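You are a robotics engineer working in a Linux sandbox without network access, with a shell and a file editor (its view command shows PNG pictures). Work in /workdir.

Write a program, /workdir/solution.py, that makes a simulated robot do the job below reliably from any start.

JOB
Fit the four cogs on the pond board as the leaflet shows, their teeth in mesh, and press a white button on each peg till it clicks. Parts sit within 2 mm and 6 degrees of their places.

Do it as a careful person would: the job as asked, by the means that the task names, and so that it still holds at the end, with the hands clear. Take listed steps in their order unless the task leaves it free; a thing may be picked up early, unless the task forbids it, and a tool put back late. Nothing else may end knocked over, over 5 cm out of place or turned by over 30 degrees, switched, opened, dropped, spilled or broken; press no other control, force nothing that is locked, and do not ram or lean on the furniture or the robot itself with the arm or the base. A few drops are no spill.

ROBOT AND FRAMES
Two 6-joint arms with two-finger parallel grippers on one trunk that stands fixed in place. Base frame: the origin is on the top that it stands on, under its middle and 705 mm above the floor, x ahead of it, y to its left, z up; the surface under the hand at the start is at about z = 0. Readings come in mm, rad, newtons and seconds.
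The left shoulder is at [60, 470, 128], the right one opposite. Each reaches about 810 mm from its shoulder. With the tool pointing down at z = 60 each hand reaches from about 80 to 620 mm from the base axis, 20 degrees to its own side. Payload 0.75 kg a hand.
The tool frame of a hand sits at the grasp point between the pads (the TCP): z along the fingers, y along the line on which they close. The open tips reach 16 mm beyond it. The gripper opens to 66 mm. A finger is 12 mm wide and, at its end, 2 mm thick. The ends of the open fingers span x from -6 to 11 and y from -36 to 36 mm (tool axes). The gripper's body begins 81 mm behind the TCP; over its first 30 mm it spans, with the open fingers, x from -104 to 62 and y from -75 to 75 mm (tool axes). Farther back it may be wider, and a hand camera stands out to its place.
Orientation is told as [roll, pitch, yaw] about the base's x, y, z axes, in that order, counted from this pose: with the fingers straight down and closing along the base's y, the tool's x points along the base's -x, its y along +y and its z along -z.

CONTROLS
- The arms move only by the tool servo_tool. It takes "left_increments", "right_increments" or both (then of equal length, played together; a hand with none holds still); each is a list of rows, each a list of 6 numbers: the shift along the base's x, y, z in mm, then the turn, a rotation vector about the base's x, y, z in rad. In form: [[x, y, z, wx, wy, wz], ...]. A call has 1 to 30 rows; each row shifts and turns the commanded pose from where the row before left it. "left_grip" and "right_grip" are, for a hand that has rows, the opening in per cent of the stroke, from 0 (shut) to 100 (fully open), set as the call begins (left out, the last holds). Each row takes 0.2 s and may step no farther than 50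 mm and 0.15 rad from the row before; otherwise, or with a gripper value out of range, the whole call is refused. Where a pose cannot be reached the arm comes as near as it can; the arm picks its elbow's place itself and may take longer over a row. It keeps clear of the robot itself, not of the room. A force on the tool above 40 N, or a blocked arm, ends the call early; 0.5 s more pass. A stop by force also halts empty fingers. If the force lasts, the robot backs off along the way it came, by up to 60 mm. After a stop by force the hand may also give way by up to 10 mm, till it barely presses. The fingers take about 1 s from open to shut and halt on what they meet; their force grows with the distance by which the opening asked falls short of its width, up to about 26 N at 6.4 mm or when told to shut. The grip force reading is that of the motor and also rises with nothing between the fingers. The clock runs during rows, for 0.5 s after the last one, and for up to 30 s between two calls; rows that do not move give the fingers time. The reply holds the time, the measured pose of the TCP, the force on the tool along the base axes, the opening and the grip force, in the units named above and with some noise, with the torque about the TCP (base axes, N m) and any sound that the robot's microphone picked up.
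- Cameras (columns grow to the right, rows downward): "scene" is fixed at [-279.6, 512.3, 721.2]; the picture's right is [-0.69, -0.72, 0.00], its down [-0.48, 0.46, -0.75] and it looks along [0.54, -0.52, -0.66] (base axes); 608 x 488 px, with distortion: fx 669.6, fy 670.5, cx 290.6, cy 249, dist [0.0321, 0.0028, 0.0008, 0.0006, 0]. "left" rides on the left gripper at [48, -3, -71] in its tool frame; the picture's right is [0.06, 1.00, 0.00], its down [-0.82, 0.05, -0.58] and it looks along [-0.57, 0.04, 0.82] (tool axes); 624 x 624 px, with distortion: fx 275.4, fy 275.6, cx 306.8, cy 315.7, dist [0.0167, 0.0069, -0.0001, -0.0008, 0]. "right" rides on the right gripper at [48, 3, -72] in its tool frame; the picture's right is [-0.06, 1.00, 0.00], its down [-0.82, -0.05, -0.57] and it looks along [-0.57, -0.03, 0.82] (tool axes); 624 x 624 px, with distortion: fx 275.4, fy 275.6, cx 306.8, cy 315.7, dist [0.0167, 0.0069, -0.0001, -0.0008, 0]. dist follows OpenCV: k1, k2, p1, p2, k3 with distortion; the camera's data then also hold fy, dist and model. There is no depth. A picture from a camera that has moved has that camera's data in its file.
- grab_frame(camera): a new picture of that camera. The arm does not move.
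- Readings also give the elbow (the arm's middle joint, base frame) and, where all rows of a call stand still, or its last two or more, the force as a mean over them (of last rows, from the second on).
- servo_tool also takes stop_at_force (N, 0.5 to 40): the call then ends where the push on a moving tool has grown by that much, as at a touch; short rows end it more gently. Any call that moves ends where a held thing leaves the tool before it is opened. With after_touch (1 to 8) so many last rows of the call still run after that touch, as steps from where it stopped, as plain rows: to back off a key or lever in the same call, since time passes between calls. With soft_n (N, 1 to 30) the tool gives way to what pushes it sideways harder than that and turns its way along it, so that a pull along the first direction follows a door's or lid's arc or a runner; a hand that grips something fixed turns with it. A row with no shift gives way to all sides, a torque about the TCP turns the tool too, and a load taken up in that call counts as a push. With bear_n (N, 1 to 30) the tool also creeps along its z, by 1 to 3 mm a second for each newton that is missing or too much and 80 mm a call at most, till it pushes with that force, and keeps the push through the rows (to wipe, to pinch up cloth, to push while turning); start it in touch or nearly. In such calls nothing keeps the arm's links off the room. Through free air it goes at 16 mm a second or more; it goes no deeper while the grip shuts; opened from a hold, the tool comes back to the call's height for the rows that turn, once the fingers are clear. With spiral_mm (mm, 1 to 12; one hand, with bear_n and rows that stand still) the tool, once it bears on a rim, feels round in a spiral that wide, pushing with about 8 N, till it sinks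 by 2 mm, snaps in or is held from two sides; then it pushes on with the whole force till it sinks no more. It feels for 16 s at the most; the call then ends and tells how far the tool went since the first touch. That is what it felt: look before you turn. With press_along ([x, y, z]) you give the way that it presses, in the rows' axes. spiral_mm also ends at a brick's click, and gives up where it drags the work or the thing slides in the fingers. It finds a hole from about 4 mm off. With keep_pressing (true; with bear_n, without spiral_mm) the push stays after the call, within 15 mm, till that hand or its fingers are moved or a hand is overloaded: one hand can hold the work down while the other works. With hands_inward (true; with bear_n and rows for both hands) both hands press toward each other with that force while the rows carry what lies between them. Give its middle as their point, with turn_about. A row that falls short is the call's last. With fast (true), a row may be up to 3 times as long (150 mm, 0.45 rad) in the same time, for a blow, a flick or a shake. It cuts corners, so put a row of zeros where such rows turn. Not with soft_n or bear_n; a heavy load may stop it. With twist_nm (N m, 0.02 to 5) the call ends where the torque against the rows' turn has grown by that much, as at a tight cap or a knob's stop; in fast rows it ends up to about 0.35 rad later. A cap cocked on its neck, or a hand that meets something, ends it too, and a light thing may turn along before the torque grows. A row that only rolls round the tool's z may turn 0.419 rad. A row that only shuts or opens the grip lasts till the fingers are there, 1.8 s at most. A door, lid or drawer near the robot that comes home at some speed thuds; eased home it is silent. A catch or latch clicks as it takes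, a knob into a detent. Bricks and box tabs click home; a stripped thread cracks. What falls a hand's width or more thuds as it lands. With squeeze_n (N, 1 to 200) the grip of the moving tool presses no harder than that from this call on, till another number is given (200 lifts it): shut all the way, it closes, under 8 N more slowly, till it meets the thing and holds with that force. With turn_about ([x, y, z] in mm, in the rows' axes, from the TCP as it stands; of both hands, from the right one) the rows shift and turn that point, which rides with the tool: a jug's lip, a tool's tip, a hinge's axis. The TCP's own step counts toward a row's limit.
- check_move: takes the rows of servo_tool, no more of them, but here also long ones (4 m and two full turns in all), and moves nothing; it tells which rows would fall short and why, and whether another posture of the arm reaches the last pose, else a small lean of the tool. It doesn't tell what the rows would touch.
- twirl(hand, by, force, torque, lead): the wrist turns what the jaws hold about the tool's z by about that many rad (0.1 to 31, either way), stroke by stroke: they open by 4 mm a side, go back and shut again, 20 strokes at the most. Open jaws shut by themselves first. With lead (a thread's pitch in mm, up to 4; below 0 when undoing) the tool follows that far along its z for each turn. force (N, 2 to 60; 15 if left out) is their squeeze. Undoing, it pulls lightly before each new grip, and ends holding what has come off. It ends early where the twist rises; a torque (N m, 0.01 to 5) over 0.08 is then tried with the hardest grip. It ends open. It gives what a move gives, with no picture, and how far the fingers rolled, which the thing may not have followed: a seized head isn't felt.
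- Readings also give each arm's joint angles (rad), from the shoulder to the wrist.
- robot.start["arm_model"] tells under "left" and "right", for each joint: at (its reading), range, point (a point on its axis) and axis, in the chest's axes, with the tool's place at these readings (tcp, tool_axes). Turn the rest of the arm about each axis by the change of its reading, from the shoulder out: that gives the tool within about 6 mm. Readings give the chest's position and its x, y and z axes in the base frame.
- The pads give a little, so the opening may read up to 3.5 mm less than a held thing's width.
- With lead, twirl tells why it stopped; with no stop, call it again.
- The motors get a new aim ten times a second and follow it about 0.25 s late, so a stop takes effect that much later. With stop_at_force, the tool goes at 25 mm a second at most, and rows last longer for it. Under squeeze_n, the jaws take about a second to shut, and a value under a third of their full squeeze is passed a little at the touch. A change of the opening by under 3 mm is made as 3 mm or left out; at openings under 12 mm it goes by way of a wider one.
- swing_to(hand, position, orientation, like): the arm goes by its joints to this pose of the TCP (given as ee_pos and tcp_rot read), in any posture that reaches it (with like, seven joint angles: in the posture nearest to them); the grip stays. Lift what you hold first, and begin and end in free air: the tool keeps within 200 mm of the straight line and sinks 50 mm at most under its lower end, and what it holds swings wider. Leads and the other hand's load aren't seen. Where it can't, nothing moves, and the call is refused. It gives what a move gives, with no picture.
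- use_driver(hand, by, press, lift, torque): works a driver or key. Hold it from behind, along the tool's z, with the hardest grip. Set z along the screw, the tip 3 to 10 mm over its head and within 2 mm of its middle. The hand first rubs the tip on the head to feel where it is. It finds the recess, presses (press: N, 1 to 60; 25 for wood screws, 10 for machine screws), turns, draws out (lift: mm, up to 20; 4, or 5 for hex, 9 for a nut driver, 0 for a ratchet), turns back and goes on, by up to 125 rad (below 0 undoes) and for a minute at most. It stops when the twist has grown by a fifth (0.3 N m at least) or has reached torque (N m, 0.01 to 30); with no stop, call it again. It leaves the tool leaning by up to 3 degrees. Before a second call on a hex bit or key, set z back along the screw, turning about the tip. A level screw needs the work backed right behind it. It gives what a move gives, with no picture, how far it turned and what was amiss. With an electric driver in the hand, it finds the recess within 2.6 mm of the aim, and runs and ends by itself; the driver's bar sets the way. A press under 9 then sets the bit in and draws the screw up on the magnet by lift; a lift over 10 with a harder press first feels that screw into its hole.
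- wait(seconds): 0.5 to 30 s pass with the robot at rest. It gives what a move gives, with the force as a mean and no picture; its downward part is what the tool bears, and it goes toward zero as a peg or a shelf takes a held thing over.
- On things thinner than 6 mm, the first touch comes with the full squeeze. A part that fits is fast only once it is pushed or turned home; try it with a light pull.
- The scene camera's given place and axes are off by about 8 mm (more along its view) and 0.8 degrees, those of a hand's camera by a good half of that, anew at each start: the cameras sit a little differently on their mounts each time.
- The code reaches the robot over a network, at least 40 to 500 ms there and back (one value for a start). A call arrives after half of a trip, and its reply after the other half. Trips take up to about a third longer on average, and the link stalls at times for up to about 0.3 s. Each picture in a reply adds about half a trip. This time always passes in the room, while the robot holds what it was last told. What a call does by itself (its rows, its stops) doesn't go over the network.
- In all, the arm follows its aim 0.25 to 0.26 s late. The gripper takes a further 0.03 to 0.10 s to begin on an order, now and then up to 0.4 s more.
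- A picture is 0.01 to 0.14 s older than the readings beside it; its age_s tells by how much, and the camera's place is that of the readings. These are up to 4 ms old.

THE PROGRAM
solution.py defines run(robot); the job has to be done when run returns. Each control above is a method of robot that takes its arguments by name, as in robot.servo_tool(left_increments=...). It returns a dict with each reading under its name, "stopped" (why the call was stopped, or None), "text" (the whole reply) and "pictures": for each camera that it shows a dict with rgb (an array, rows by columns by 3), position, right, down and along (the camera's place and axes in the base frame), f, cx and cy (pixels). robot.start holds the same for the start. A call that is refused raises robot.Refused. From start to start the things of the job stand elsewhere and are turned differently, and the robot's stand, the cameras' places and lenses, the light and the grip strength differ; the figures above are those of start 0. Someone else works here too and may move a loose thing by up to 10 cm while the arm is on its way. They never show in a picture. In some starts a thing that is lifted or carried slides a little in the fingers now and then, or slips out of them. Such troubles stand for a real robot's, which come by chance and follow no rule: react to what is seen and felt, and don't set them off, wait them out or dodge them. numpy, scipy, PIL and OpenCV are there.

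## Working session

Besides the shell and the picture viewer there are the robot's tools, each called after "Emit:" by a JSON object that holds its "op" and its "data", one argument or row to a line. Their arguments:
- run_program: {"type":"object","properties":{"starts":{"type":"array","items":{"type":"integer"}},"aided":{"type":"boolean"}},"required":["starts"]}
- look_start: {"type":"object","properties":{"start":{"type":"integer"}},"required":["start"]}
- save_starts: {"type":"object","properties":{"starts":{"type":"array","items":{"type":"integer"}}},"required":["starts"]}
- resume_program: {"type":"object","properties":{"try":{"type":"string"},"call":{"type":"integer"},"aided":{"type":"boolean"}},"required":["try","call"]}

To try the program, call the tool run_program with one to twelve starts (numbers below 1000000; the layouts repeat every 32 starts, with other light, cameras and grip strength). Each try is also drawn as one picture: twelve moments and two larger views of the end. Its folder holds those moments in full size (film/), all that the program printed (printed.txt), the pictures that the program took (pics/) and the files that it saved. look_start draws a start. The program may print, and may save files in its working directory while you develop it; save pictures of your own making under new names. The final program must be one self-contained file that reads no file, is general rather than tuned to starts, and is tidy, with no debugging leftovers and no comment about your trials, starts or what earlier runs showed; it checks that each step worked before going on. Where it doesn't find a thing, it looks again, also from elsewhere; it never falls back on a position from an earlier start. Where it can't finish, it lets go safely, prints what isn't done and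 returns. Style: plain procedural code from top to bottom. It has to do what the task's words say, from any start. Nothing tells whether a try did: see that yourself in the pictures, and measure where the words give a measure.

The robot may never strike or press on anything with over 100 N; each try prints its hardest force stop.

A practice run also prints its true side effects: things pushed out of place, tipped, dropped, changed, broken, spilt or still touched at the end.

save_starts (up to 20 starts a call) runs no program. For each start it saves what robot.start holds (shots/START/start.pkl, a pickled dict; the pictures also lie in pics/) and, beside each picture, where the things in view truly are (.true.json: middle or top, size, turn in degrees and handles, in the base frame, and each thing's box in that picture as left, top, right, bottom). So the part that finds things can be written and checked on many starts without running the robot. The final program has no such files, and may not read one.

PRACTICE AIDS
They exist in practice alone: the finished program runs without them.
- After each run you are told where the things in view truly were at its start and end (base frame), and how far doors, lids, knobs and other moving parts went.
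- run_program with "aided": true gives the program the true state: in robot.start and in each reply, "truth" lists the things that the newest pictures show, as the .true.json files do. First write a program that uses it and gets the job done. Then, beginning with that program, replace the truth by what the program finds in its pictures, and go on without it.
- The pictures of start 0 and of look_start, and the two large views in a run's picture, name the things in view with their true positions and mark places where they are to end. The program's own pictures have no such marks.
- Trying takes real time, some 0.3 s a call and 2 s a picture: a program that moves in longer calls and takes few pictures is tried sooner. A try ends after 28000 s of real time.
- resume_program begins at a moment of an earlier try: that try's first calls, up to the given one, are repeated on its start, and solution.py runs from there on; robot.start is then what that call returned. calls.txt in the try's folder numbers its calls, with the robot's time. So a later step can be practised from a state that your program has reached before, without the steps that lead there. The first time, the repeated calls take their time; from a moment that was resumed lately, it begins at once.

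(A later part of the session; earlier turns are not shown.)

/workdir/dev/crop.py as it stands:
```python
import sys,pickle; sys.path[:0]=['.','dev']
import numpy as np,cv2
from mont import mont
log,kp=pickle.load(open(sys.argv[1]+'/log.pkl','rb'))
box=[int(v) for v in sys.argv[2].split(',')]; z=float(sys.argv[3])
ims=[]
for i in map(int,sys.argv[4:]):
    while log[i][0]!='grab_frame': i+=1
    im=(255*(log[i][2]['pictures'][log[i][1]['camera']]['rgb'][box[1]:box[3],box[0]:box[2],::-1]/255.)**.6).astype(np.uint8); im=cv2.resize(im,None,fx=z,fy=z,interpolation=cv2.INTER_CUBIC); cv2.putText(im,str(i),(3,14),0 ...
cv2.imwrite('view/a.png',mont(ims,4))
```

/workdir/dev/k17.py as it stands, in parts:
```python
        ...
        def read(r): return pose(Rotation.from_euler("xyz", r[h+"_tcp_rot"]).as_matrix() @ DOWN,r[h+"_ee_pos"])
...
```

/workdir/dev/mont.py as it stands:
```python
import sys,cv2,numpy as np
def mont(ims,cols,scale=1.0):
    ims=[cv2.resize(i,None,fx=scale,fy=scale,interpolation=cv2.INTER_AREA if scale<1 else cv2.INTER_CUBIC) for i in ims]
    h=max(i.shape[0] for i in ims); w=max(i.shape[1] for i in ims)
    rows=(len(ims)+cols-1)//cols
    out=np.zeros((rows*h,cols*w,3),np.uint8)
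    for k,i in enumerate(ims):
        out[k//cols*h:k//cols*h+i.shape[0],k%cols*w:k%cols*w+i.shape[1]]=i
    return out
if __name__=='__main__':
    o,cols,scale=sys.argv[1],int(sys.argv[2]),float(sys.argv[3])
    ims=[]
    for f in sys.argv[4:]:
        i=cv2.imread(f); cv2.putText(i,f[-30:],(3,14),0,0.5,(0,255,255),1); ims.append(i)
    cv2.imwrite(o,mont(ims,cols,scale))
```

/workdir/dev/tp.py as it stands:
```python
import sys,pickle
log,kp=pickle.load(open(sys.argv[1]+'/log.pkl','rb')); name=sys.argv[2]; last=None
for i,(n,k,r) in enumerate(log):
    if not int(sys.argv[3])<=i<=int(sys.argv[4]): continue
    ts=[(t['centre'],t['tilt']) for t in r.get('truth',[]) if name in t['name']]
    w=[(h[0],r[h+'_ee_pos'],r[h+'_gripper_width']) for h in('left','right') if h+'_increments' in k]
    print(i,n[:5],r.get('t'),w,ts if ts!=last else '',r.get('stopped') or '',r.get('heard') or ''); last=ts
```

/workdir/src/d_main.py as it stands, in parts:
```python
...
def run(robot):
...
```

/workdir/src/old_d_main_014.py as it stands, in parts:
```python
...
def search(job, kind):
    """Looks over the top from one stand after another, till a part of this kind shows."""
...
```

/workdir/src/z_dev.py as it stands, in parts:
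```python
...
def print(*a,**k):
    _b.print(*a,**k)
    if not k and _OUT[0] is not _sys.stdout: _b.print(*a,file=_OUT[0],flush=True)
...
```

```bash
cd /workdir; awk '/^\[528\]/,/^\[640\]/' runs/018_start211/notes.txt | grep -v "TEXT" | cut -c1-170 | grep -v -E "^\[[0-9]+\] board [0-9]+ \[ ?-?0\.[0-9]+ +-?0\.[0-9]+ " | head -150
```

```text
[528] parts white [(0.78, [185.0, 56.9, 42.0], 1), (0.74, [232.9, 89.8, 41.2], 2), (0.66, [190.0, 81.1, 26.5], 1)]
[528] ===== white right blue 0 [ 272.22 -207.49    4.94]
[533] parts white [(0.86, [273.2, -208.0, 4.4], 0)]
[535] parts white [(0.91, [272.9, -208.0, 5.0], 1)]
[535] plan [ 0.   -6.   33.48]
[539] parts white [(0.94, [273.5, -207.8, 5.7], 0)]
[541] descent [ 0.69  0.59 -0.95] [1.7, -0.9, 3.7]
[543] width 16.8 [ 0.02 -0.71  0.49]
[543] at grasp [0] [ 3.94  0.65 19.86]
[545] held 1.0 [ 4.23 -0.04 19.56] [ 0.29 -0.04 -0.3  -0.   -0.   -0.  ]
[549] held 0.97 [ 4.19 -0.06 19.78] [-0.05 -0.02  0.21  0.01  0.01 -0.  ]
[551] held 0.95 [ 4.15 -0.11 19.88] [-0.04 -0.05  0.1  -0.01 -0.    0.  ]
[552] held 0.95 [ 4.17 -0.1  19.82] [ 0.02  0.01 -0.06  0.   -0.   -0.  ]
[552] gap [1.12 0.53 8.28] 8.28 behind 0.0 T z69 t0
[554] held 1.0 [ 4.15 -0.07 19.89] [-0.02  0.03  0.06  0.02  0.   -0.01]
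[554] gap [-2.46 -0.75  3.61] 3.61 behind 0 T z65 t1
[556] held 1.02 [ 4.14 -0.1  19.94] [-0.01 -0.02  0.05  0.   -0.    0.  ]
[556] gap [-0.6  -0.27  2.92] 2.92 behind 0 T z64 t0
[558] held 1.0 [ 4.17 -0.1  19.85] [ 0.03 -0.01 -0.09  0.01 -0.   -0.  ]
[558] gap [-0.53 -0.32  2.94] 2.94 behind 0 T z64 t0
[560] held 0.98 [ 4.16 -0.11 19.9 ] [-0.01 -0.01  0.05  0.01 -0.   -0.  ]
[560] gap [ 0.01 -0.04  3.59] 3.59 behind 0 T z65 t0
[562] held 1.0 [ 4.1  -0.11 20.05] [-0.07 -0.    0.15 -0.   -0.   -0.  ]
[562] gap [0.54 0.15 3.39] 3.39 behind 0 T z65 t0
[564] held 1.0 [ 4.1  -0.11 20.05] [-0.    0.01 -0.01  0.   -0.   -0.  ]
[564] gap [0.6  0.14 3.2 ] 3.2 behind 0 T z65 t0
[566] held 0.98 [ 4.12 -0.1  19.97] [ 0.02  0.01 -0.08  0.01 -0.   -0.  ]
[566] gap [-0.95 -0.23  2.96] 2.96 behind 0 T z64 t0
[568] held 1.0 [ 4.1  -0.09 20.04] [-0.02  0.01  0.07 -0.   -0.    0.  ]
[568] gap [0.53 0.67 3.01] 3.01 behind 0 T z64 t0
[570] held 1.0 [ 4.11 -0.09 19.98] [ 0.01  0.   -0.05  0.02 -0.   -0.  ]
[570] gap [ 0.04 -0.16  0.71] 0.71 behind 0 T z62 t0
[572] held 1.0 [ 4.1  -0.08 20.04] [-0.01  0.01  0.06  0.03 -0.   -0.  ]
[572] gap [ 0.14 -0.29  0.52] 0.52 behind 1.0 T z62 t0
[574] board 217 [-0.1   0.   -0.03  0.   -0.    0.  ]
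[574] held 1.0 [ 4.11 -0.07 20.01] [ 0.01  0.01 -0.03  0.02 -0.   -0.  ]
[574] gap [ 0.28 -0.23  0.59] 0.59 behind 2.3 T z62 t0
[576] held 1.0 [ 4.11 -0.13 20.02] [-0.01 -0.06  0.01  0.01 -0.   -0.  ]
[576] gap [0.16 0.21 0.59] 0.59 behind 2.29 T z62 t0
[578] board 220 [-0.   -0.02  0.04  0.01 -0.01 -0.  ]
[578] held 1.0 [ 4.11 -0.14 19.99] [ 0.01 -0.01 -0.03  0.01 -0.   -0.  ]
[578] gap [0.15 0.37 0.58] 0.58 behind 2.29 T z62 t0
[580] held 1.0 [ 4.13 -0.12 19.92] [ 0.02  0.02 -0.06  0.02 -0.   -0.  ]
[580] gap [-0.97 -0.53  1.74] 1.74 behind 3.37 T z63 t1
[582] held 0.98 [ 4.15 -0.15 19.9 ] [ 0.02 -0.02 -0.02 -0.11  0.    0.02]
[582] gap [0.53 0.49 1.53] 1.53 behind 0 T z63 t0
[584] held 1.0 [ 4.11 -0.13 19.98] [-0.04  0.02  0.08  0.01 -0.   -0.  ]
[584] gap [-1.15  0.11 -0.4 ] -0.4 behind 0 T z61 t0
[586] held 0.97 [ 4.15 -0.13 19.89] [ 0.04  0.   -0.09  0.    0.01  0.  ]
[586] gap [-0.29  0.64 -0.32] -0.32 behind 0.26 T z61 t0
[588] held 1.0 [ 4.12 -0.13 19.97] [-0.03 -0.    0.08  0.01 -0.   -0.  ]
[588] gap [ 0.17  0.16 -0.5 ] -0.5 behind 0.16 T z61 t0
[590] held 1.0 [ 4.12 -0.12 19.98] [ 0.    0.01  0.    0.02 -0.   -0.  ]
[590] gap [ 0.85  0.33 -0.86] -0.86 behind 1.03 T z61 t0
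[592] held 1.0 [ 4.12 -0.12 19.95] [ 0.   -0.01 -0.02  0.01 -0.   -0.  ]
[592] gap [-0.67 -1.03 -0.22] -0.22 behind 1.52 T z61 t1
[594] board 217 [ 0.01 -0.    0.05 -0.    0.   -0.01]
[594] held 0.98 [ 4.11 -0.11 19.98] [-0.01  0.01  0.02  0.02 -0.   -0.  ]
[594] gap [ 0.19 -0.33 -0.23] -0.23 behind 1.38 T z61 t0
[596] board 220 [ 0.05 -0.    0.01 -0.01  0.01 -0.  ]
[596] held 0.98 [ 4.11 -0.13 19.98] [-0.   -0.01  0.01 -0.05  0.01  0.01]
[596] gap [ 0.22 -0.22 -0.34] -0.34 behind 2.48 T z61 t0
[596] RETRY
[600] held 0.97 [ 4.09 -0.07 19.89] [-0.06  0.04  0.01  0.03  0.   -0.  ]
[601] held 0.97 [ 4.11 -0.06 19.82] [ 0.02  0.01 -0.07  0.03  0.   -0.  ]
[601] gap [-3.93 -1.78 -0.46] -0.46 behind 0.0 T z61 t0
[603] held 0.98 [ 4.06 -0.07 19.98] [-0.05 -0.01  0.16  0.01 -0.   -0.  ]
[603] gap [-2.08  0.06 -0.69] -0.6 behind 0 T z61 t1
[605] held 0.97 [ 4.1  -0.09 19.87] [ 0.04 -0.02 -0.11  0.01 -0.01 -0.  ]
[605] gap [ 0.08  0.92 -0.36] -0.36 behind 0.33 T z61 t1
[607] held 1.0 [ 4.11 -0.11 19.85] [ 0.01 -0.01 -0.03 -0.   -0.    0.  ]
[607] gap [ 0.32  0.27 -0.46] -0.46 behind 0.33 T z61 t1
[609] held 1.0 [ 4.1  -0.1  19.87] [-0.01  0.01  0.02  0.   -0.01 -0.  ]
[609] gap [ 0.38  0.22 -0.5 ] -0.5 behind 1.43 T z61 t1
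[611] held 1.0 [ 4.09 -0.1  19.92] [-0.02 -0.    0.04  0.   -0.01 -0.  ]
[611] gap [ 0.47  0.18 -0.64] -0.61 behind 2.64 T z61 t1
[613] held 0.98 [ 4.09 -0.11 19.9 ] [ 0.01 -0.01 -0.02 -0.04  0.02  0.  ]
[613] gap [0.44 0.31 0.46] 0.47 behind 3.34 T z62 t1
[615] held 0.97 [ 4.11 -0.1  19.84] [ 0.02  0.01 -0.05 -0.   -0.01 -0.  ]
[615] gap [ 0.88 -0.31  0.4 ] 0.4 behind 3.36 T z62 t1
[617] held 1.0 [ 4.05 -0.07 19.99] [-0.06  0.03  0.15  0.01 -0.    0.  ]
[617] gap [ 0.05 -0.27 -2.28] -2.18 behind 0.9 T z59 t1
[619] held 1.02 [ 4.03 -0.08 20.06] [-0.02 -0.01  0.07 -0.   -0.    0.  ]
[619] gap [ 0.1  -0.27 -2.37] -2.21 behind 2.1 T z59 t1
[624] seat white 0.0 [-0.  0. 27.] [ 0. -0.] 0.0
[626] seat white 0.0 [-0.  0. 27.] [-0. -0.] 0.0
[628] seat white 0.0 [-0.  0. 27.] [-0. -0.] 0.0
The white part: it does not sit on its peg.
[632] parts white [(0.97, [198.4, 53.7, 42.8], 1), (0.86, [246.2, 86.9, 40.0], 4), (0.84, [279.2, 104.3, 22.1], 85), (0.64, [201.3, 84.4, 21.8], 23)]
[633] seat white 0.0 [-0.  0. 27.] [-0. -0.] 0.0
[636] seat white 0.0 [-0.  0. 27.] [-0. -0.] 0.0
[638] seat white 0.0 [-0.  0. 27.] [-0. -0.] 0.0
[638] ===== white left green 0 [279.16 104.29  22.12]
[643] parts white [(0.91, [230.0, 89.0, 43.1], 0), (0.82, [262.8, 106.9, 25.2], 89), (0.31, [405.6, 383.3, 50.1], 11)]
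[646] parts white [(0.89, [231.3, 89.6, 44.1], 6), (0.8, [262.9, 106.7, 25.7], 88), (0.32, [382.4, 333.2, 64.7], 91)]
[646] STAND UP 88.0 to 25.73 -98.25 [ 0.08  0.57 -0.82] [ 0.5  -0.41 -0.77] [329.05 249.65  30.9 ]
[656] STOPPED stopped in row 10 (left hand): the force on the tool changed by as much as was asked; the commanded pose now lies on the row's line, as far along as the too
[656] descent [-1.18 -4.93 12.17] [0.3, -2.7, 0.9]
The white part: the fingers met something.
[665] parts white [(0.79, [287.1, 107.0, 24.6], 85), (0.66, [252.7, 89.6, 39.1], 5), (0.58, [201.1, 77.1, 14.6], 27), (0.53, [190.5, 54.8, 34.3], 82)]
[665] ===== white left green 0 [287.15 106.95  24.57]
[668] parts white [(0.62, [286.2, 106.2, 23.1], 77), (0.6, [424.6, -124.8, 44.8], 115), (0.49, [208.9, 83.3, 28.1], 1), (0.43, [252.4, 90.8, 45.3], 2)]
[670] parts white [(0.65, [286.3, 106.4, 25.6], 83), (0.32, [477.7, 41.7, 6.0], 0), (0.31, [252.0, 89.1, 42.5], 4)]
[670] STAND UP 83.23 to 67.17 -51.5 [-0.31  0.39 -0.87] [ 0.39 -0.32 -0.87] [330.64 248.35  31.85]
[679] descent [ 3.08 -0.74 11.96] [4.5, -10.1, 11.7]
The white part: the fingers met something.
[688] parts white [(0.89, [197.7, 57.0, 42.5], 1), (0.81, [281.9, 102.9, 24.1], 86), (0.78, [203.9, 80.7, 27.6], 0), (0.74, [247.2, 86.2, 40.0], 3)]
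[688] ===== white left green 0 [197.75  57.03  42.54]
[691] parts white [(0.95, [199.8, 57.1, 43.7], 1), (0.84, [206.1, 80.9, 28.6], 1), (0.47, [247.9, 86.4, 41.7], 10)]
[693] parts white [(0.94, [199.5, 56.9, 44.5], 1), (0.81, [205.8, 80.6, 29.4], 1)]
[693] plan [ 40.     0.   -28.73]
[697] parts white [(0.39, [240.6, 78.9, 57.5], 22)]
The white part: the part is not where it was seen.
[700] parts white [(0.3, [259.2, 81.4, 62.1], 74)]
[700] ===== white left green 0 [281.9  102.91  24.06]
[703] parts white [(0.78, [281.9, 103.0, 26.5], 95), (0.76, [247.6, 86.4, 42.8], 2), (0.74, [204.7, 80.9, 30.0], 0), (0.63, [198.0, 56.9, 43.1], 3), (0.55, [249.4, -39.0,
[705] parts white [(0.72, [282.1, 102.5, 26.0], 89), (0.54, [247.5, 86.6, 56.0], 156), (0.51, [200.5, 76.4, 24.9], 18)]
[705] STAND UP 89.45 to 32.72 38.96 [ 0.45  0.36 -0.82] [-0.39  0.32 -0.87] [339.61 241.    27.99]
[711] descent [-3.02 -0.35  3.59] [-2.0, -3.3, 10.5]
The white part: the fingers met something.
[720] parts white [(0.96, [198.4, 56.3, 43.2], 0), (0.89, [283.0, 102.9, 22.4], 86), (0.87, [248.0, 86.3, 39.0], 2), (0.63, [204.1, 81.7, 26.7], 10)]
[720] ===== white left green 0 [282.97 102.87  22.44]
[723] parts white [(0.89, [247.4, 85.4, 42.9], 0), (0.83, [282.2, 102.3, 25.3], 89), (0.32, [485.9, -33.5, 4.1], 87), (0.31, [399.1, 372.4, 66.0], 129)]
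[725] parts white [(0.91, [247.5, 85.4, 43.1], 2), (0.84, [282.4, 101.8, 24.9], 88), (0.37, [407.3, 383.0, 41.3], 11)]
[725] STAND UP 88.06 to 25.75 -96.76 [ 0.07  0.57 -0.82] [ 0.5  -0.41 -0.77] [329.05 249.65  30.9 ]
[735] STOPPED stopped in row 10 (left hand): the force on the tool changed by as much as was asked; the commanded pose now lies on the row's line, as far along as the too
[735] descent [-0.72 -3.54 11.97] [0.3, -1.3, 3.7]
The white part: the fingers met something.
[744] parts white [(0.87, [310.6, 102.7, 23.4], 89), (0.73, [273.9, 86.1, 38.0], 5), (0.69, [222.3, 59.5, 40.7], 2), (0.68, [231.7, 81.8, 26.0], 0)]
[744] ===== white left green 0 [247.54  85.42  43.15]
[747] parts white [(0.8, [311.3, 102.8, 25.0], 88), (0.77, [233.0, 82.2, 28.8], 0), (0.75, [223.6, 59.8, 42.6], 3), (0.46, [275.7, 84.7, 44.8], 15), (0.45, [429.2, 3.9, 4
[750] parts white [(0.78, [310.4, 102.9, 26.4], 91), (0.55, [274.0, 86.7, 43.8], 1), (0.47, [232.5, 82.2, 29.2], 0)]
[750] plan [-30.     0.   -28.73]
[754] parts white [(0.98, [222.6, 59.8, 43.8], 1), (0.93, [231.9, 82.0, 29.1], 0), (0.78, [310.1, 102.4, 25.1], 88), (0.67, [231.4, -87.3, 11.2], 37), (0.65, [271.6, 86.9
[756] descent [-2.67  1.48  0.12] [1.2, -1.0, 3.2]
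[759] width 17.2 [ 0.68 -0.67  0.61]
[759] at grasp [0] [ 3.95  0.23 19.6 ]
[761] held 0.95 [ 2.44  0.34 19.49] [-1.5   0.34 -0.12 -0.   -0.   -0.  ]
The white part: the board is not in sight.
[776] parts white [(0.93, [235.1, 44.8, 41.8], 2), (0.9, [301.4, 117.2, 22.1], 86), (0.84, [235.6, 69.1, 27.4], 0), (0.73, [273.0, 88.7, 40.2], 3)]
[776] ===== white left green 0 [222.58  59.81  43.85]
[779] parts white [(0.94, [235.9, 45.0, 43.9], 0), (0.78, [236.6, 69.1, 27.9], 2), (0.6, [308.9, 120.6, 15.1], 89), (0.44, [285.6, 88.8, 37.4], 85)]
[782] parts white [(0.9, [235.6, 44.6, 43.5], 1), (0.8, [236.0, 68.8, 28.8], 1), (0.79, [272.9, 88.5, 43.9], 1), (0.68, [203.3, -124.3, 0.8], 76)]
[782] plan [-20.     0.   -28.73]
[784] parts white [(0.88, [236.0, 44.6, 43.7], 3), (0.84, [236.3, 68.6, 29.5], 0), (0.79, [273.0, 88.3, 44.9], 0), (0.68, [221.0, -106.0, 12.0], 85)]
[788] STOPPED stopped in row 5 (left hand): the force on the tool changed by as much as was asked; the commanded pose now lies on the row's line, as far along as the tool
[788] descent [ 1.2   0.11 21.26] [-0.9, 4.4, -1.9]
The white part: the fingers met something.
[795] parts white [(0.78, [243.0, 66.0, 24.6], 3), (0.69, [243.0, 41.6, 40.8], 2)]
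[795] ===== white left green 0 [301.43 117.25  22.09]
```

```bash
cd /workdir; awk '/^\[50[0-9]\]/,/^\[640\]/' runs/018_start211/notes.txt | grep -E "board" | cut -c1-120 | awk 'NR<6 || NR%5==0 || NR>34'; python3 dev/tp.py runs/018_start211 board 500 830 | grep "(\[" | cut -c1-200; python3 dev/crop.py runs/018_start211 112,100,512,420 1.2 549 560 574 590 601 619 624 626
```

```text
[502] board 510 [-0.01  0.08 -0.06  0.03  0.02  0.  ]
[549] board 263 [-0.93  0.7   0.41 -0.01 -0.01 -0.22]
[551] board 244 [ 0.14 -0.09  0.03 -0.01 -0.    0.01]
[552] board 240 [-0.08  0.01 -0.05  0.    0.    0.  ]
[554] board 231 [-0.16 -0.3  -0.19  0.    0.03  0.02]
[564] board 225 [ 0.04 -0.02 -0.11  0.   -0.   -0.01]
[574] board 217 [-0.1   0.   -0.03  0.   -0.    0.  ]
[584] board 225 [-0.18 -0.22  0.06 -0.01  0.01 -0.  ]
[594] board 217 [ 0.01 -0.    0.05 -0.    0.   -0.01]
[605] board 214 [-0.1   0.03  0.11 -0.01 -0.01  0.01]
[615] board 218 [-0.12 -0.11  0.08  0.01  0.01 -0.01]
[617] board 212 [ 0.04  0.2  -0.09  0.02  0.01 -0.01]
[619] board 209 [ 0.01 -0.07 -0.02  0.01 -0.    0.01]
[624] board 374 [ 0.01 -0.46 -0.6  -0.07 -0.04 -0.01]
[626] board 333 [-0.06  0.34  0.46 -0.04  0.03 -0.  ]
[628] board 399 [-0.18 -0.06 -0.04 -0.04  0.03  0.01]
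[633] board 474 [-0.04 -0.01 -0.15 -0.04 -0.04  0.02]
[636] board 341 [ 0.41 -0.02  0.39 -0.01  0.03 -0.04]
[638] board 400 [-0.11  0.26 -0.26 -0.01  0.01  0.03]
[765] board 17 [-0.51  0.59  0.01 -0.01 -0.02 -1.19]
The white part: the board is not in sight.
[840] board 8 [-3.99  0.95  0.17  0.    0.01  1.9 ]
The white part: the board is not in sight.
500 servo 615.6 [('l', [194.2, 44.0, 105.8], 0.0)] [([251.0, 68.0, 26.0], 0)]  
651 servo 761.1 [('l', [252.2, 67.0, 48.1], 35.5)] [([260.0, 68.0, 26.0], 0)]  
652 servo 762.0 [('l', [263.6, 70.4, 46.6], 35.4)] [([271.0, 69.0, 26.0], 0)]  
674 servo 790.0 [('l', [306.8, 79.5, 50.4], 35.4)] [([270.0, 67.0, 26.0], 0)]  
675 servo 791.0 [('l', [305.2, 78.4, 50.8], 35.5)] [([268.0, 66.0, 26.0], 0)]  
676 servo 792.0 [('l', [298.0, 73.3, 52.5], 35.0)] [([267.0, 65.0, 26.0], 0)]  
710 servo 839.1 [('l', [270.0, 75.7, 55.5], 35.2)] [([267.0, 64.0, 26.0], 0)]  
730 servo 869.5 [('l', [273.8, 61.4, 51.0], 36.0)] [([278.0, 64.0, 26.0], 0)]  
731 servo 870.7 [('l', [284.9, 66.2, 42.9], 35.5)] [([290.0, 65.0, 26.0], 0)]  
732 servo 871.6 [('l', [285.4, 64.1, 48.0], 35.2)] [([291.0, 65.0, 26.0], 0)]  
760 servo 909.9 [('l', [283.2, 80.3, 77.4], 17.2)] [([290.0, 71.0, 36.0], 6)]  
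762 servo 911.2 [('l', [283.6, 80.2, 108.4], 16.8)] [([287.0, 73.0, 64.0], 15)]  
763 servo 912.4 [('l', [307.0, 87.3, 112.9], 16.8)] [([313.0, 79.0, 69.0], 14)]  
764 servo 913.3 [('l', [307.1, 90.4, 94.8], 16.8)] [([314.0, 83.0, 51.0], 13)]  
766 servo 914.8 [('l', [307.5, 89.0, 96.6], 16.8)] [([314.0, 81.0, 52.0], 14)]  
767 servo 915.7 [('l', [309.2, 86.2, 107.3], 16.8)] [([316.0, 80.0, 62.0], 16)]  
768 servo 916.7 [('l', [279.1, 76.7, 105.5], 17.0)] [([287.0, 73.0, 59.0], 19)]  
769 servo 917.6 [('l', [281.0, 75.1, 96.1], 17.0)] [([292.0, 70.0, 51.0], 14)]  
770 servo 919.4 [('l', [281.2, 79.1, 66.7], 16.8)] [([298.0, 70.0, 26.0], 0)]  
786 servo 938.9 [('l', [244.2, 57.3, 71.0], 34.0)] [([303.0, 69.0, 26.0], 0)]  
787 servo 939.9 [('l', [246.4, 58.4, 71.2], 34.0)] [([304.0, 69.0, 26.0], 0)]  
```

View /workdir/view/a.png

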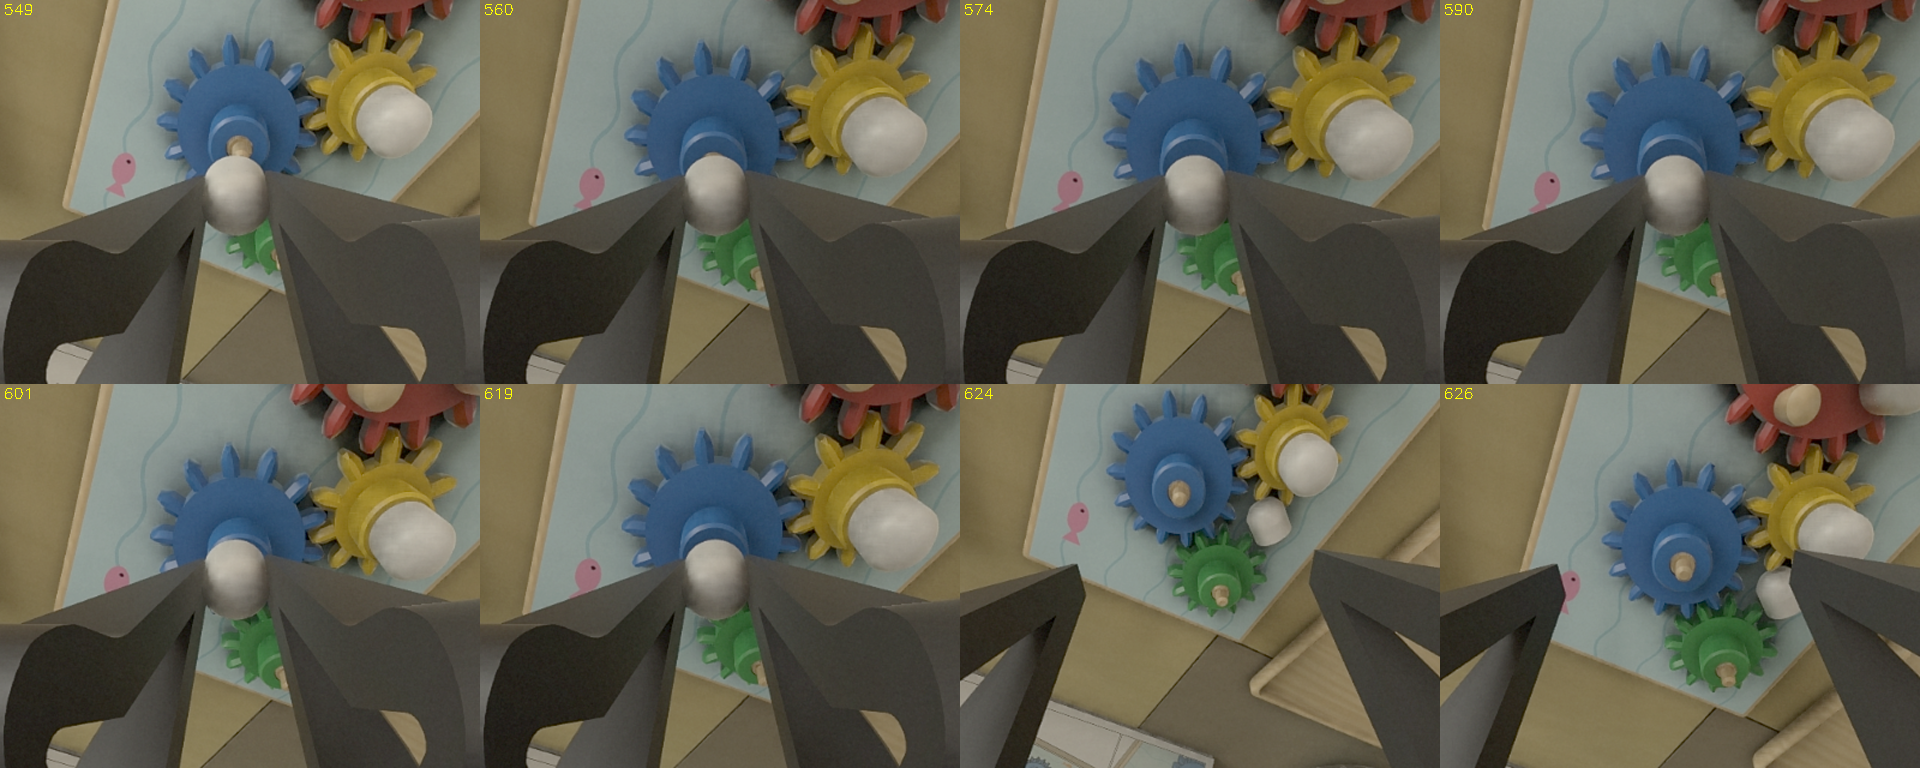

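```bash
cd /workdir; cat > dev/bg.py <<'E'
import sys,glob,re
import numpy as np
for f in sorted(sum([glob.glob(f'runs/{a}_*/notes.txt') for a in sys.argv[1:]],[])):
    L=open(f).read().split('\n'); seq=[]; out=[]; who=''; plan=''; retry=0
    for l in L:
        if '=====' in l: who=' '.join(l.split()[3:5]); seq=[]; retry=0
        if '] plan' in l: plan=re.findall(r'-?\d+\.\d*',l)[1]
        if 'RETRY' in l: retry+=1
        m=re.match(r'\[(\d+)\] gap \[(.*)\] (\S+) behind (\S+) ?(.*)',l)
        if m: seq.append((int(m[1]),[float(v) for v in m[2].split()],float(m[3]),float(m[4]),m[5]))
        if 'seat white' in l and seq:
            s=seq[-1]; print(f[5:-10].ljust(13),who.ljust(13),'pitch',plan.rjust(4),'n',str(len(seq)).rjust(2),'r',retry,s[0],np.round(s[1],1),s[2],s[3],s[4],'| seat',l.split()[3]); seq=[]
E
python3 dev/bg.py 014 015 017 018 | awk '{print}' | cut -c1-130 | awk '{ if ($0 ~ / r [1-9]/ || $0 !~ /T z5[345]/ ) print }'; python3 dev/bg.py 014 015 017 018 | wc -l; python3 dev/bg.py 014 015 017 018 | python3 -c "
import sys,re,numpy as np
G=[];N=[]
for l in sys.stdin:
    G.append([float(v) for v in re.search(r'\[(.*)\]',l)[1].split()]); N.append(int(re.search(r' n +(\d+)',l)[1]))
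G=np.array(G); print(G.mean(0),G.std(0)); print(np.histogram(G[:,2],np.arange(-10,1))); print(np.bincount(N))"
```

```text
015_start100  left red      pitch   0. n  6 r 0 198 [ 0.1  0.2 -5.4] -4.96 0.0 T z56 t0 | seat 1.0
015_start100  left yellow   pitch   0. n 14 r 0 263 [ 0.3  0.1 -3.9] -3.91 2.07 T z57 t0 | seat 0.79
015_start100  left blue     pitch   0. n  9 r 0 317 [ 0.2 -0.1 -2.1] -2.1 2.7 T z59 t0 | seat 1.0
015_start100  right green   pitch   0. n  7 r 0 372 [ 0.  -0.2 -2.5] -2.39 2.97 T z58 t1 | seat 1.0
015_start101  left yellow   pitch   0. n  8 r 0 198 [ 0.1 -0.3 -1.3] -1.34 2.1 T z59 t1 | seat 0.96
015_start101  left red      pitch   0. n  9 r 0 254 [-0.1 -0.2 -1.9] -1.73 2.0 T z59 t0 | seat 0.99
015_start101  left green    pitch   0. n 35 r 1 367 [-0.5 -0.1 -2.8] -2.77 2.9 T z55 t10 | seat 1.0
015_start101  right blue    pitch   0. n  9 r 0 424 [ 0.2 -0.2 -5.4] -5.37 0.03 T z56 t0 | seat 1.0
015_start102  left red      pitch   0. n 11 r 0 201 [-0.  -0.2 -2.8] -2.77 2.3 T z58 t1 | seat 1.0
015_start102  left yellow   pitch   0. n  7 r 0 253 [-0.3  0.3 -1.4] -1.35 2.51 T z60 t0 | seat 0.61
015_start102  left blue     pitch   0. n  7 r 0 307 [-0.2  0.3 -2. ] -1.81 2.2 T z60 t1 | seat 1.0
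015_start102  right green   pitch  -6. n 21 r 1 396 [ 0.5  0.1 -3.9] -3.9 2.49 T z57 t0 | seat 1.0
015_start103  left yellow   pitch   0. n  9 r 0 230 [ 0.3  0.2 -4.1] -4.08 0.05 T z57 t0 | seat 0.9
015_start103  left red      pitch   0. n  9 r 0 288 [ 0.2 -0.2 -4.9] -4.82 0.5 T z56 t0 | seat 1.0
015_start103  left green    pitch   0. n 10 r 0 344 [-0.  -0.1 -5.2] -5.15 0.19 T z56 t1 | seat 1.0
015_start103  right blue    pitch   0. n  9 r 0 405 [ 0.3  0.1 -3.3] -3.28 2.0 T z58 t0 | seat 0.96
015_start105  left red      pitch   0. n 10 r 0 211 [ 0.5 -0.  -3. ] -1.23 2.3 T z59 t1 | seat 1.0
015_start105  left yellow   pitch   0. n  9 r 0 266 [ 0.3 -0.2 -2.8] -2.5 2.89 T z59 t0 | seat 0.94
015_start105  left blue     pitch   0. n  7 r 0 317 [ 0.2 -0.1 -4.1] -4.05 1.51 T z56 t0 | seat 1.0
015_start105  right green   pitch   0. n 65 r 2 496 [-0.4 -0.  -2.6] -2.64 2.06 T z55 t3 | seat 1.0
015_start106  left red      pitch   0. n  8 r 0 208 [ 0.2  0.1 -4.5] -4.22 1.2 T z57 t0 | seat 1.0
015_start106  left yellow   pitch   0. n  7 r 0 260 [ 0.2  0.1 -5.4] -5.15 1.19 T z56 t0 | seat 0.94
015_start106  left blue     pitch   0. n  9 r 0 318 [ 0.2  0.  -2.3] -2.3 3.0 T z59 t0 | seat 1.0
015_start107  left red      pitch   0. n  5 r 0 201 [ 0.   0.3 -1.8] -1.82 2.3 T z59 t1 | seat 1.0
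015_start107  left yellow   pitch   0. n  7 r 0 253 [-0.2  0.1 -1.8] -1.59 2.35 T z60 t0 | seat 1.0
015_start107  left blue     pitch   0. n 30 r 1 354 [ 0.1  0.2 -3.6] -3.55 2.15 T z57 t0 | seat 1.0
015_start107  right green   pitch   0. n  4 r 0 400 [-1.4 -0.8  2. ] 1.99 0.0 T z61 t0 | seat 0.0
015_start108  right green   pitch   0. n  8 r 0 211 [ 0.2 -0.3 -2.4] -2.38 2.1 T z59 t1 | seat 1.0
015_start108  left red      pitch   0. n 13 r 0 281 [ 0.5 -0.1 -6.1] -4.76 1.16 T z56 t1 | seat 1.0
015_start108  left yellow   pitch   0. n  8 r 0 336 [ 0.5  0.2 -3.6] -3.27 2.1 T z58 t1 | seat 1.0
015_start108  left blue     pitch   0. n  8 r 0 386 [ 0.2  0.2 -4.6] -4.59 0.62 T z56 t0 | seat 1.0
015_start110  right red     pitch   0. n  9 r 0 223 [ 0.7  0.3 -1.9] -1.81 2.84 T z59 t1 | seat 1.0
015_start110  left green    pitch   0. n 10 r 0 284 [-0.   0.2 -1.6] -1.59 3.0 T z59 t1 | seat 1.0
015_start110  left blue     pitch   0. n 10 r 0 341 [ 0.4 -0.2 -3. ] -2.58 2.21 T z59 t1 | seat 0.99
015_start110  left yellow   pitch   0. n  8 r 0 393 [ 0.2  0.3 -4.6] -4.56 0.0 T z57 t1 | seat 0.97
015_start111  left red      pitch   0. n 11 r 0 195 [ 0.2 -0.3 -4.2] -4.2 1.79 T z56 t0 | seat 1.0
015_start111  left yellow   pitch   0. n  9 r 0 250 [ 0.2  0.2 -1.7] -1.47 2.41 T z59 t0 | seat 1.0
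015_start111  left green    pitch   0. n 10 r 0 309 [-0.   0.2 -5.7] -5.45 0.69 T z56 t0 | seat 1.0
015_start111  right blue    pitch   0. n 26 r 1 404 [ 0.4  0.1 -3.7] -3.71 2.8 T z57 t0 | seat 1.0
015_start113  left red      pitch   0. n 10 r 0 210 [ 0.5 -0.1 -3.1] -3.06 2.78 T z58 t0 | seat 1.0
015_start113  left yellow   pitch   0. n  9 r 0 276 [ 0.4  0.3 -4.3] -4.14 2.6 T z57 t0 | seat 0.82
015_start113  left blue     pitch   0. n  9 r 0 329 [-0.   0.3 -1.3] -1.34 3.07 T z59 t0 | seat 1.0
015_start113  right green   pitch   0. n  8 r 0 385 [ 0.   0.1 -4.4] -4.28 1.67 T z57 t0 | seat 1.0
015_start117  left yellow   pitch   0. n  8 r 0 198 [ 0.4  0.1 -2.4] -2.39 2.59 T z58 t0 | seat 0.91
015_start117  left red      pitch   0. n 15 r 0 267 [-0.  -0.3 -1.9] -1.9 2.0 T z59 t0 | seat 1.0
015_start117  left green    pitch   0. n  9 r 0 322 [ 0.1 -0.2 -2.7] -2.69 2.02 T z58 t1 | seat 1.0
015_start117  right blue    pitch   0. n  9 r 0 391 [ 0.4 -0.  -2.9] -2.9 2.02 T z59 t0 | seat 1.0
017_start206  left green    pitch   0. n  7 r 0 364 [ 0.3  0.1 -1.7] -1.67 2.41 T z59 t1 | seat 1.0
017_start206  left blue     pitch   0. n  7 r 0 440 [ 0.1  0.  -2.2] -2.11 2.21 T z59 t1 | seat 1.0
017_start206  right red     pitch   0. n  8 r 0 524 [ 0.7 -0.4 -4.5] -4.14 1.58 T z57 t0 | seat 1.0
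017_start206  left yellow   pitch   0. n  8 r 0 584 [ 0.4 -0.2 -2.6] -2.19 2.1 T z59 t0 | seat 0.93
017_start207  left red      pitch   0. n  8 r 0 281 [ 0.6 -0.2 -4.2] -4.17 0.0 T z57 t1 | seat 1.0
017_start207  right blue    pitch   0. n 19 r 1 447 [-0.3  0.1 -1.6] -1.62 2.1 T z59 t0 | seat 1.0
017_start207  left yellow   pitch   0. n  7 r 0 551 [ 0.3  0.  -4.4] -4.16 1.0 T z57 t0 | seat 0.98
017_start208  left red      pitch   0. n 10 r 0 293 [ 0.7 -0.1 -2. ] -1.95 2.1 T z59 t0 | seat 1.0
017_start208  left yellow   pitch   0. n 11 r 0 379 [ 0.1 -0.1 -2. ] -1.98 2.6 T z59 t0 | seat 0.92
017_start209  left red      pitch   0. n  9 r 0 285 [ 0.1 -0.1 -1.6] -1.65 2.8 T z59 t0 | seat 1.0
017_start209  left yellow   pitch   0. n  8 r 0 363 [ 0.3  0.2 -5.3] -5.21 0.0 T z56 t1 | seat 0.95
017_start209  right green   pitch   0. n 17 r 1 463 [  9.8  -3.4 -19.7] -5.28 0.0 T z61 t176 | seat 0.0
017_start209  right green   pitch   0. n  8 r 0 565 [ 0.1 -0.1 -4. ] -4.01 0.83 T z57 t1 | seat 1.0
017_start209  left blue     pitch   0. n 11 r 0 688 [ 0.2  0.  -3.2] -3.24 2.68 T z57 t1 | seat 1.0
018_start207  left yellow   pitch   0. n 11 r 0 470 [ 0.5  0.  -4.6] -4.65 0.9 T z56 t1 | seat 0.92
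018_start207  right blue    pitch   0. n  8 r 0 548 [ 0.1 -0.2 -5.5] -5.46 0.6 T z56 t0 | seat 1.0
018_start207  left green    pitch   0. n 11 r 0 641 [-0.1 -0.  -2.3] -2.29 2.3 T z58 t0 | seat 1.0
018_start210  left blue     pitch   0. n 11 r 0 323 [ 0.1  0.2 -3.4] -3.4 2.12 T z58 t0 | seat 1.0
018_start210  left yellow   pitch   0. n  8 r 0 593 [ 0.4 -0.1 -4.4] -4.32 1.27 T z57 t0 | seat 0.93
018_start211  left yellow   pitch   0. n 25 r 1 381 [ 0.3 -0.2 -1.7] -1.35 2.2 T z59 t1 | seat 1.0
018_start211  left red      pitch   0. n 10 r 0 484 [ 0.3 -0.3 -2.4] -2.36 2.83 T z58 t0 | seat 1.0
018_start211  right blue    pitch  -6. n 33 r 1 619 [ 0.1 -0.3 -2.4] -2.21 2.1 T z59 t1 | seat 0.0
018_start212  left red      pitch   0. n 13 r 0 404 [ 0.4  0.1 -2.6] -2.56 2.6 T z59 t1 | seat 1.0
018_start212  left yellow   pitch   0. n  8 r 0 462 [ 0.1  0.2 -2.1] -2.06 2.93 T z59 t0 | seat 0.94
018_start212  right green   pitch   0. n 11 r 0 526 [ 0.1 -0.3 -4.8] -4.83 0.99 T z56 t0 | seat 1.0
018_start212  left blue     pitch   0. n  8 r 0 629 [ 0.9 -0.4 -1.4] -1.37 2.01 T z59 t1 | seat 1.0
018_start213  left yellow   pitch   0. n 13 r 0 409 [ 0.4  0.1 -2.6] -2.56 2.43 T z58 t0 | seat 0.87
018_start213  right red     pitch   0. n  7 r 0 499 [ 0.3  0.  -2.6] -2.62 2.62 T z58 t0 | seat 1.0
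018_start213  left green    pitch   0. n  8 r 0 601 [ 0.   0.  -4.2] -4.15 1.73 T z57 t0 | seat 1.0
018_start213  left blue     pitch   0. n  6 r 0 724 [ 0.3 -0.1 -2.2] -1.96 3.08 T z59 t0 | seat 1.0
83
[ 0.30120482 -0.05180723 -3.49879518] [1.0941789  0.42408269 2.33622566]
(array([ 0,  0,  0,  3,  9, 18, 10, 23, 18,  0]), array([-10,  -9,  -8,  -7,  -6,  -5,  -4,  -3,  -2,  -1,   0]))
[ 0  0  0  0  1  1  2 10 18 15  8 11  1  5  1  1  0  1  0  1  0  1  0  0
  0  1  1  0  0  0  1  0  0  1  0  1  0  0  0  0  0  0  0  0  0  0  0  0
  0  0  0  0  0  0  0  0  0  0  0  0  0  0  0  0  0  1]
```

```bash
cd /workdir; cat > dev/rx.py <<'E'
import sys,pickle,subprocess,re
import numpy as np
np.set_printoptions(precision=1,suppress=True,linewidth=200)
cache={}
for l in subprocess.run(['python3','dev/bg.py']+sys.argv[1:],capture_output=True,text=True).stdout.strip().split('\n'):
    w=l.split(); run,h=w[0],w[1]; i=int(re.search(r' r \d (\d+)',l)[1])
    if run not in cache: cache={run:pickle.load(open(f'runs/{run}/log.pkl','rb'))[0]}
    log=cache[run]; P=lambda k:np.array(log[k][2][h+'_ee_pos']); F=lambda k:np.array(log[k][2][h+'_ft_force'])
    def T(k):
        b=[t for t in log[k][2].get('truth',[]) if 'button' in t['name']]
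        t=min(b,key=lambda t:np.linalg.norm(np.array(t['centre'])-P(i-1)+[0,0,10])); return f"{t['centre'][2]:.0f}/{t['tilt']}"
    print(run,h[0],i,l.split(']')[1].split()[0],'F',F(i-1),'relax',P(i+1)-P(i-1),F(i+1),'open',P(i+2)-P(i+1),T(i),T(i+1),T(i+2),T(i+3),l.split()[-1])
E
python3 dev/rx.py 018 | cut -c1-200
```

```text
018_start207 l 408 -5.73 F [-0.6  1.8  1.6] relax [-0.2 -0.1 -0.2] [ 0.8 -2.3  0.5] open [-0.1 -0.1  0.1] 55/0 55/0 54/0 54/0 1.0
018_start207 l 470 -4.65 F [-0.2 -1.2  3.1] relax [-0.1 -0.3 -0.4] [ 4.  -6.7  1.5] open [-0.3 -0.3  0. ] 56/1 56/1 54/0 54/0 0.92
018_start207 r 548 -5.46 F [3.6 5.7 3. ] relax [ 0.5  0.  -0.2] [ 2.1  5.6 -0.2] open [ 0.4 -0.1  0. ] 56/0 55/0 54/0 54/0 1.0
018_start207 l 641 -2.29 F [ 1.1 -0.5  2.7] relax [ 0.2  0.1 -0.3] [ 1.3 -1.8  0.3] open [ 0.3  0.3 -0.1] 58/0 58/0 54/0 54/0 1.0
018_start210 l 323 -3.4 F [-0.9  2.4  1.5] relax [ 0.  -0.3 -0.2] [-0.7  0.2 -0.6] open [ 0.2 -0.2  0.1] 58/0 57/0 54/0 54/0 1.0
018_start210 r 393 -5.44 F [ 1.1 -0.1  3.9] relax [ 0.8 -0.3 -0.3] [0.7 4.2 0.7] open [1.5 0.2 0.1] 55/1 55/1 54/0 54/0 1.0
018_start210 l 485 -6.09 F [-2.6  5.2  2.1] relax [ 0.1 -0.2 -0.5] [ 2.  -2.7 -0.9] open [0.1 0.  0. ] 55/1 54/1 54/0 54/0 1.0
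018_start210 l 593 -4.32 F [ 2.2 -2.5  3.4] relax [ 0.3 -0.2  0.3] [-2.7  6.9 -3. ] open [ 0.  -0.1  0.5] 57/0 57/0 54/0 54/0 0.93
018_start211 l 381 -1.35 F [0.3 0.7 4.9] relax [ 0.4 -0.5  0.1] [ 2.  -4.8  1.9] open [ 0.2  0.  -0.3] 59/1 59/1 54/0 54/0 1.0
018_start211 l 484 -2.36 F [ 0.2 -1.6  2.8] relax [ 0.2 -0.3  0. ] [ 0.5 -1.5 -0.1] open [-0.1 -0.1  0.1] 58/0 58/1 54/0 54/0 1.0
018_start211 r 619 -2.21 F [0.8 0.4 3.1] relax [0.4 2.3 5.3] [-1.5 -6.5 -3.5] open [-0.2  0.3  0.4] 59/1 64/1 53/0 53/0 0.0
018_start212 l 404 -2.56 F [-2.1  4.6  2.3] relax [ 0.3 -0.3 -0.3] [-1.8  4.6 -4.2] open [-0.1  0.1 -0.1] 59/1 59/1 54/0 54/0 1.0
018_start212 l 462 -2.06 F [-4.9  6.3  2.7] relax [-0.1 -0.3 -0.2] [-0.3  1.  -0.3] open [ 0.3 -0.1  0.1] 59/0 59/0 54/0 54/0 0.94
018_start212 r 526 -4.83 F [-1.6 -3.9  1. ] relax [0.3 0.1 1. ] [1.8 3.3 0.4] open [-0.2  0.3  0.1] 56/0 57/0 54/0 54/0 1.0
018_start212 l 629 -1.37 F [ 1.1 -1.1  7.8] relax [0. 0. 0.] [-2.5  2.9 -0.6] open [ 0.7 -1.4  0.2] 59/1 59/1 54/0 54/0 1.0
018_start213 l 409 -2.56 F [-1.   5.7  1.4] relax [-0.2 -0.4  0.1] [ 1.3 -4.5  0.3] open [0.2 0.2 0.1] 58/0 58/0 54/0 54/0 0.87
018_start213 r 499 -2.62 F [0.1 1.  3. ] relax [-0.3  0.2  0. ] [-2.5 -8.8 -3.6] open [-0.2  0.1  0.3] 58/0 58/0 54/0 54/0 1.0
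018_start213 l 601 -4.15 F [ 1.5 -1.2  3.4] relax [0.1 0.  0. ] [-3.4  5.  -2.7] open [-0.1  0.2  0.4] 57/0 57/0 54/0 54/0 1.0
018_start213 l 724 -1.96 F [ 0.4 -0.7  4.9] relax [ 0.6 -0.7  0.1] [ 2.5 -3.5  1.5] open [-0.1  0.   0.3] 59/0 59/0 54/0 54/0 1.0
```

```bash
cd /workdir; cat > dev/el.py <<'E'
import sys,pickle,subprocess,re
import numpy as np
np.set_printoptions(precision=2,suppress=True,linewidth=200)
cache={}; R=[]
for l in subprocess.run(['python3','dev/bg.py']+sys.argv[1:],capture_output=True,text=True).stdout.strip().split('\n'):
    w=l.split(); run,h=w[0],w[1]; m=re.search(r' n +(\d+) r (\d) (\d+)',l); i=int(m[3])
    if run not in cache: cache={run:pickle.load(open(f'runs/{run}/log.pkl','rb'))[0]}
    log=cache[run]; P=lambda k:np.array(log[k][2][h+'_ee_pos'])
    q=log[i-1][2][h+'_joint angles']
    R.append((q[3],run,h,w[4],int(m[1]),int(m[2]),round(float(np.hypot(P(i-1)[0]-60,abs(P(i-1)[1]-(470 if h=='left' else -470))))),P(i+1)-P(i-1)))
R.sort(key=lambda r:r[0])
for r in R:
    if r[0]<1.0 or r[5] or abs(r[7]).max()>1: print(*r)
E
python3 dev/el.py 015 017 018
```

```text
0.764 015_start102 right -6. 21 1 583 [-0.3 -0.1  0.9]
0.829 018_start207 right 0. 8 0 559 [ 0.5  0.  -0.2]
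0.843 015_start111 right 0. 26 1 557 [0.3 0.8 2.9]
0.852 017_start207 right 0. 19 1 556 [0.3 0.5 1.1]
0.885 015_start105 right 0. 65 2 566 [0.  0.1 0. ]
0.888 017_start208 right -12. 11 0 593 [-0.6 -0.1 -1.7]
0.897 015_start100 right 0. 7 0 550 [0.3 0.4 0.7]
0.899 015_start103 right 0. 9 0 553 [ 0.  -0.2 -0.4]
0.92 018_start211 right -6. 33 1 573 [0.4 2.3 5.3]
0.953 015_start108 right 0. 8 0 550 [0.3 0.4 0.5]
0.969 015_start101 right 0. 9 0 548 [0.5 0.6 2.2]
1.004 015_start100 left 0. 14 0 538 [ 0.1  0.  -2.5]
1.004 015_start100 left 0. 9 0 538 [ 1.2 -0.8  1.7]
1.096 015_start107 left 0. 30 1 526 [ 0.1 -0.2 -0.9]
1.124 015_start106 right 0. 12 0 531 [0.3 0.1 1.6]
1.175 017_start209 right 0. 17 1 523 [0.2 0.4 0.4]
1.274 015_start108 left 0. 8 0 508 [ 0.2  0.1 -2.8]
1.389 015_start110 left 0. 8 0 475 [ 0.3 -0.3  1.2]
1.421 015_start101 left 0. 35 1 479 [0.  0.2 0.1]
1.447 017_start208 left 0. 11 0 472 [ 1.5 -0.1  0.5]
1.499 015_start107 left 0. 5 0 459 [ 1.2 -1.5  2.2]
1.695 018_start211 left 0. 25 1 431 [ 0.4 -0.5  0.1]
1.716 017_start206 left 0. 7 0 410 [ 0.2  0.  -1.1]
```

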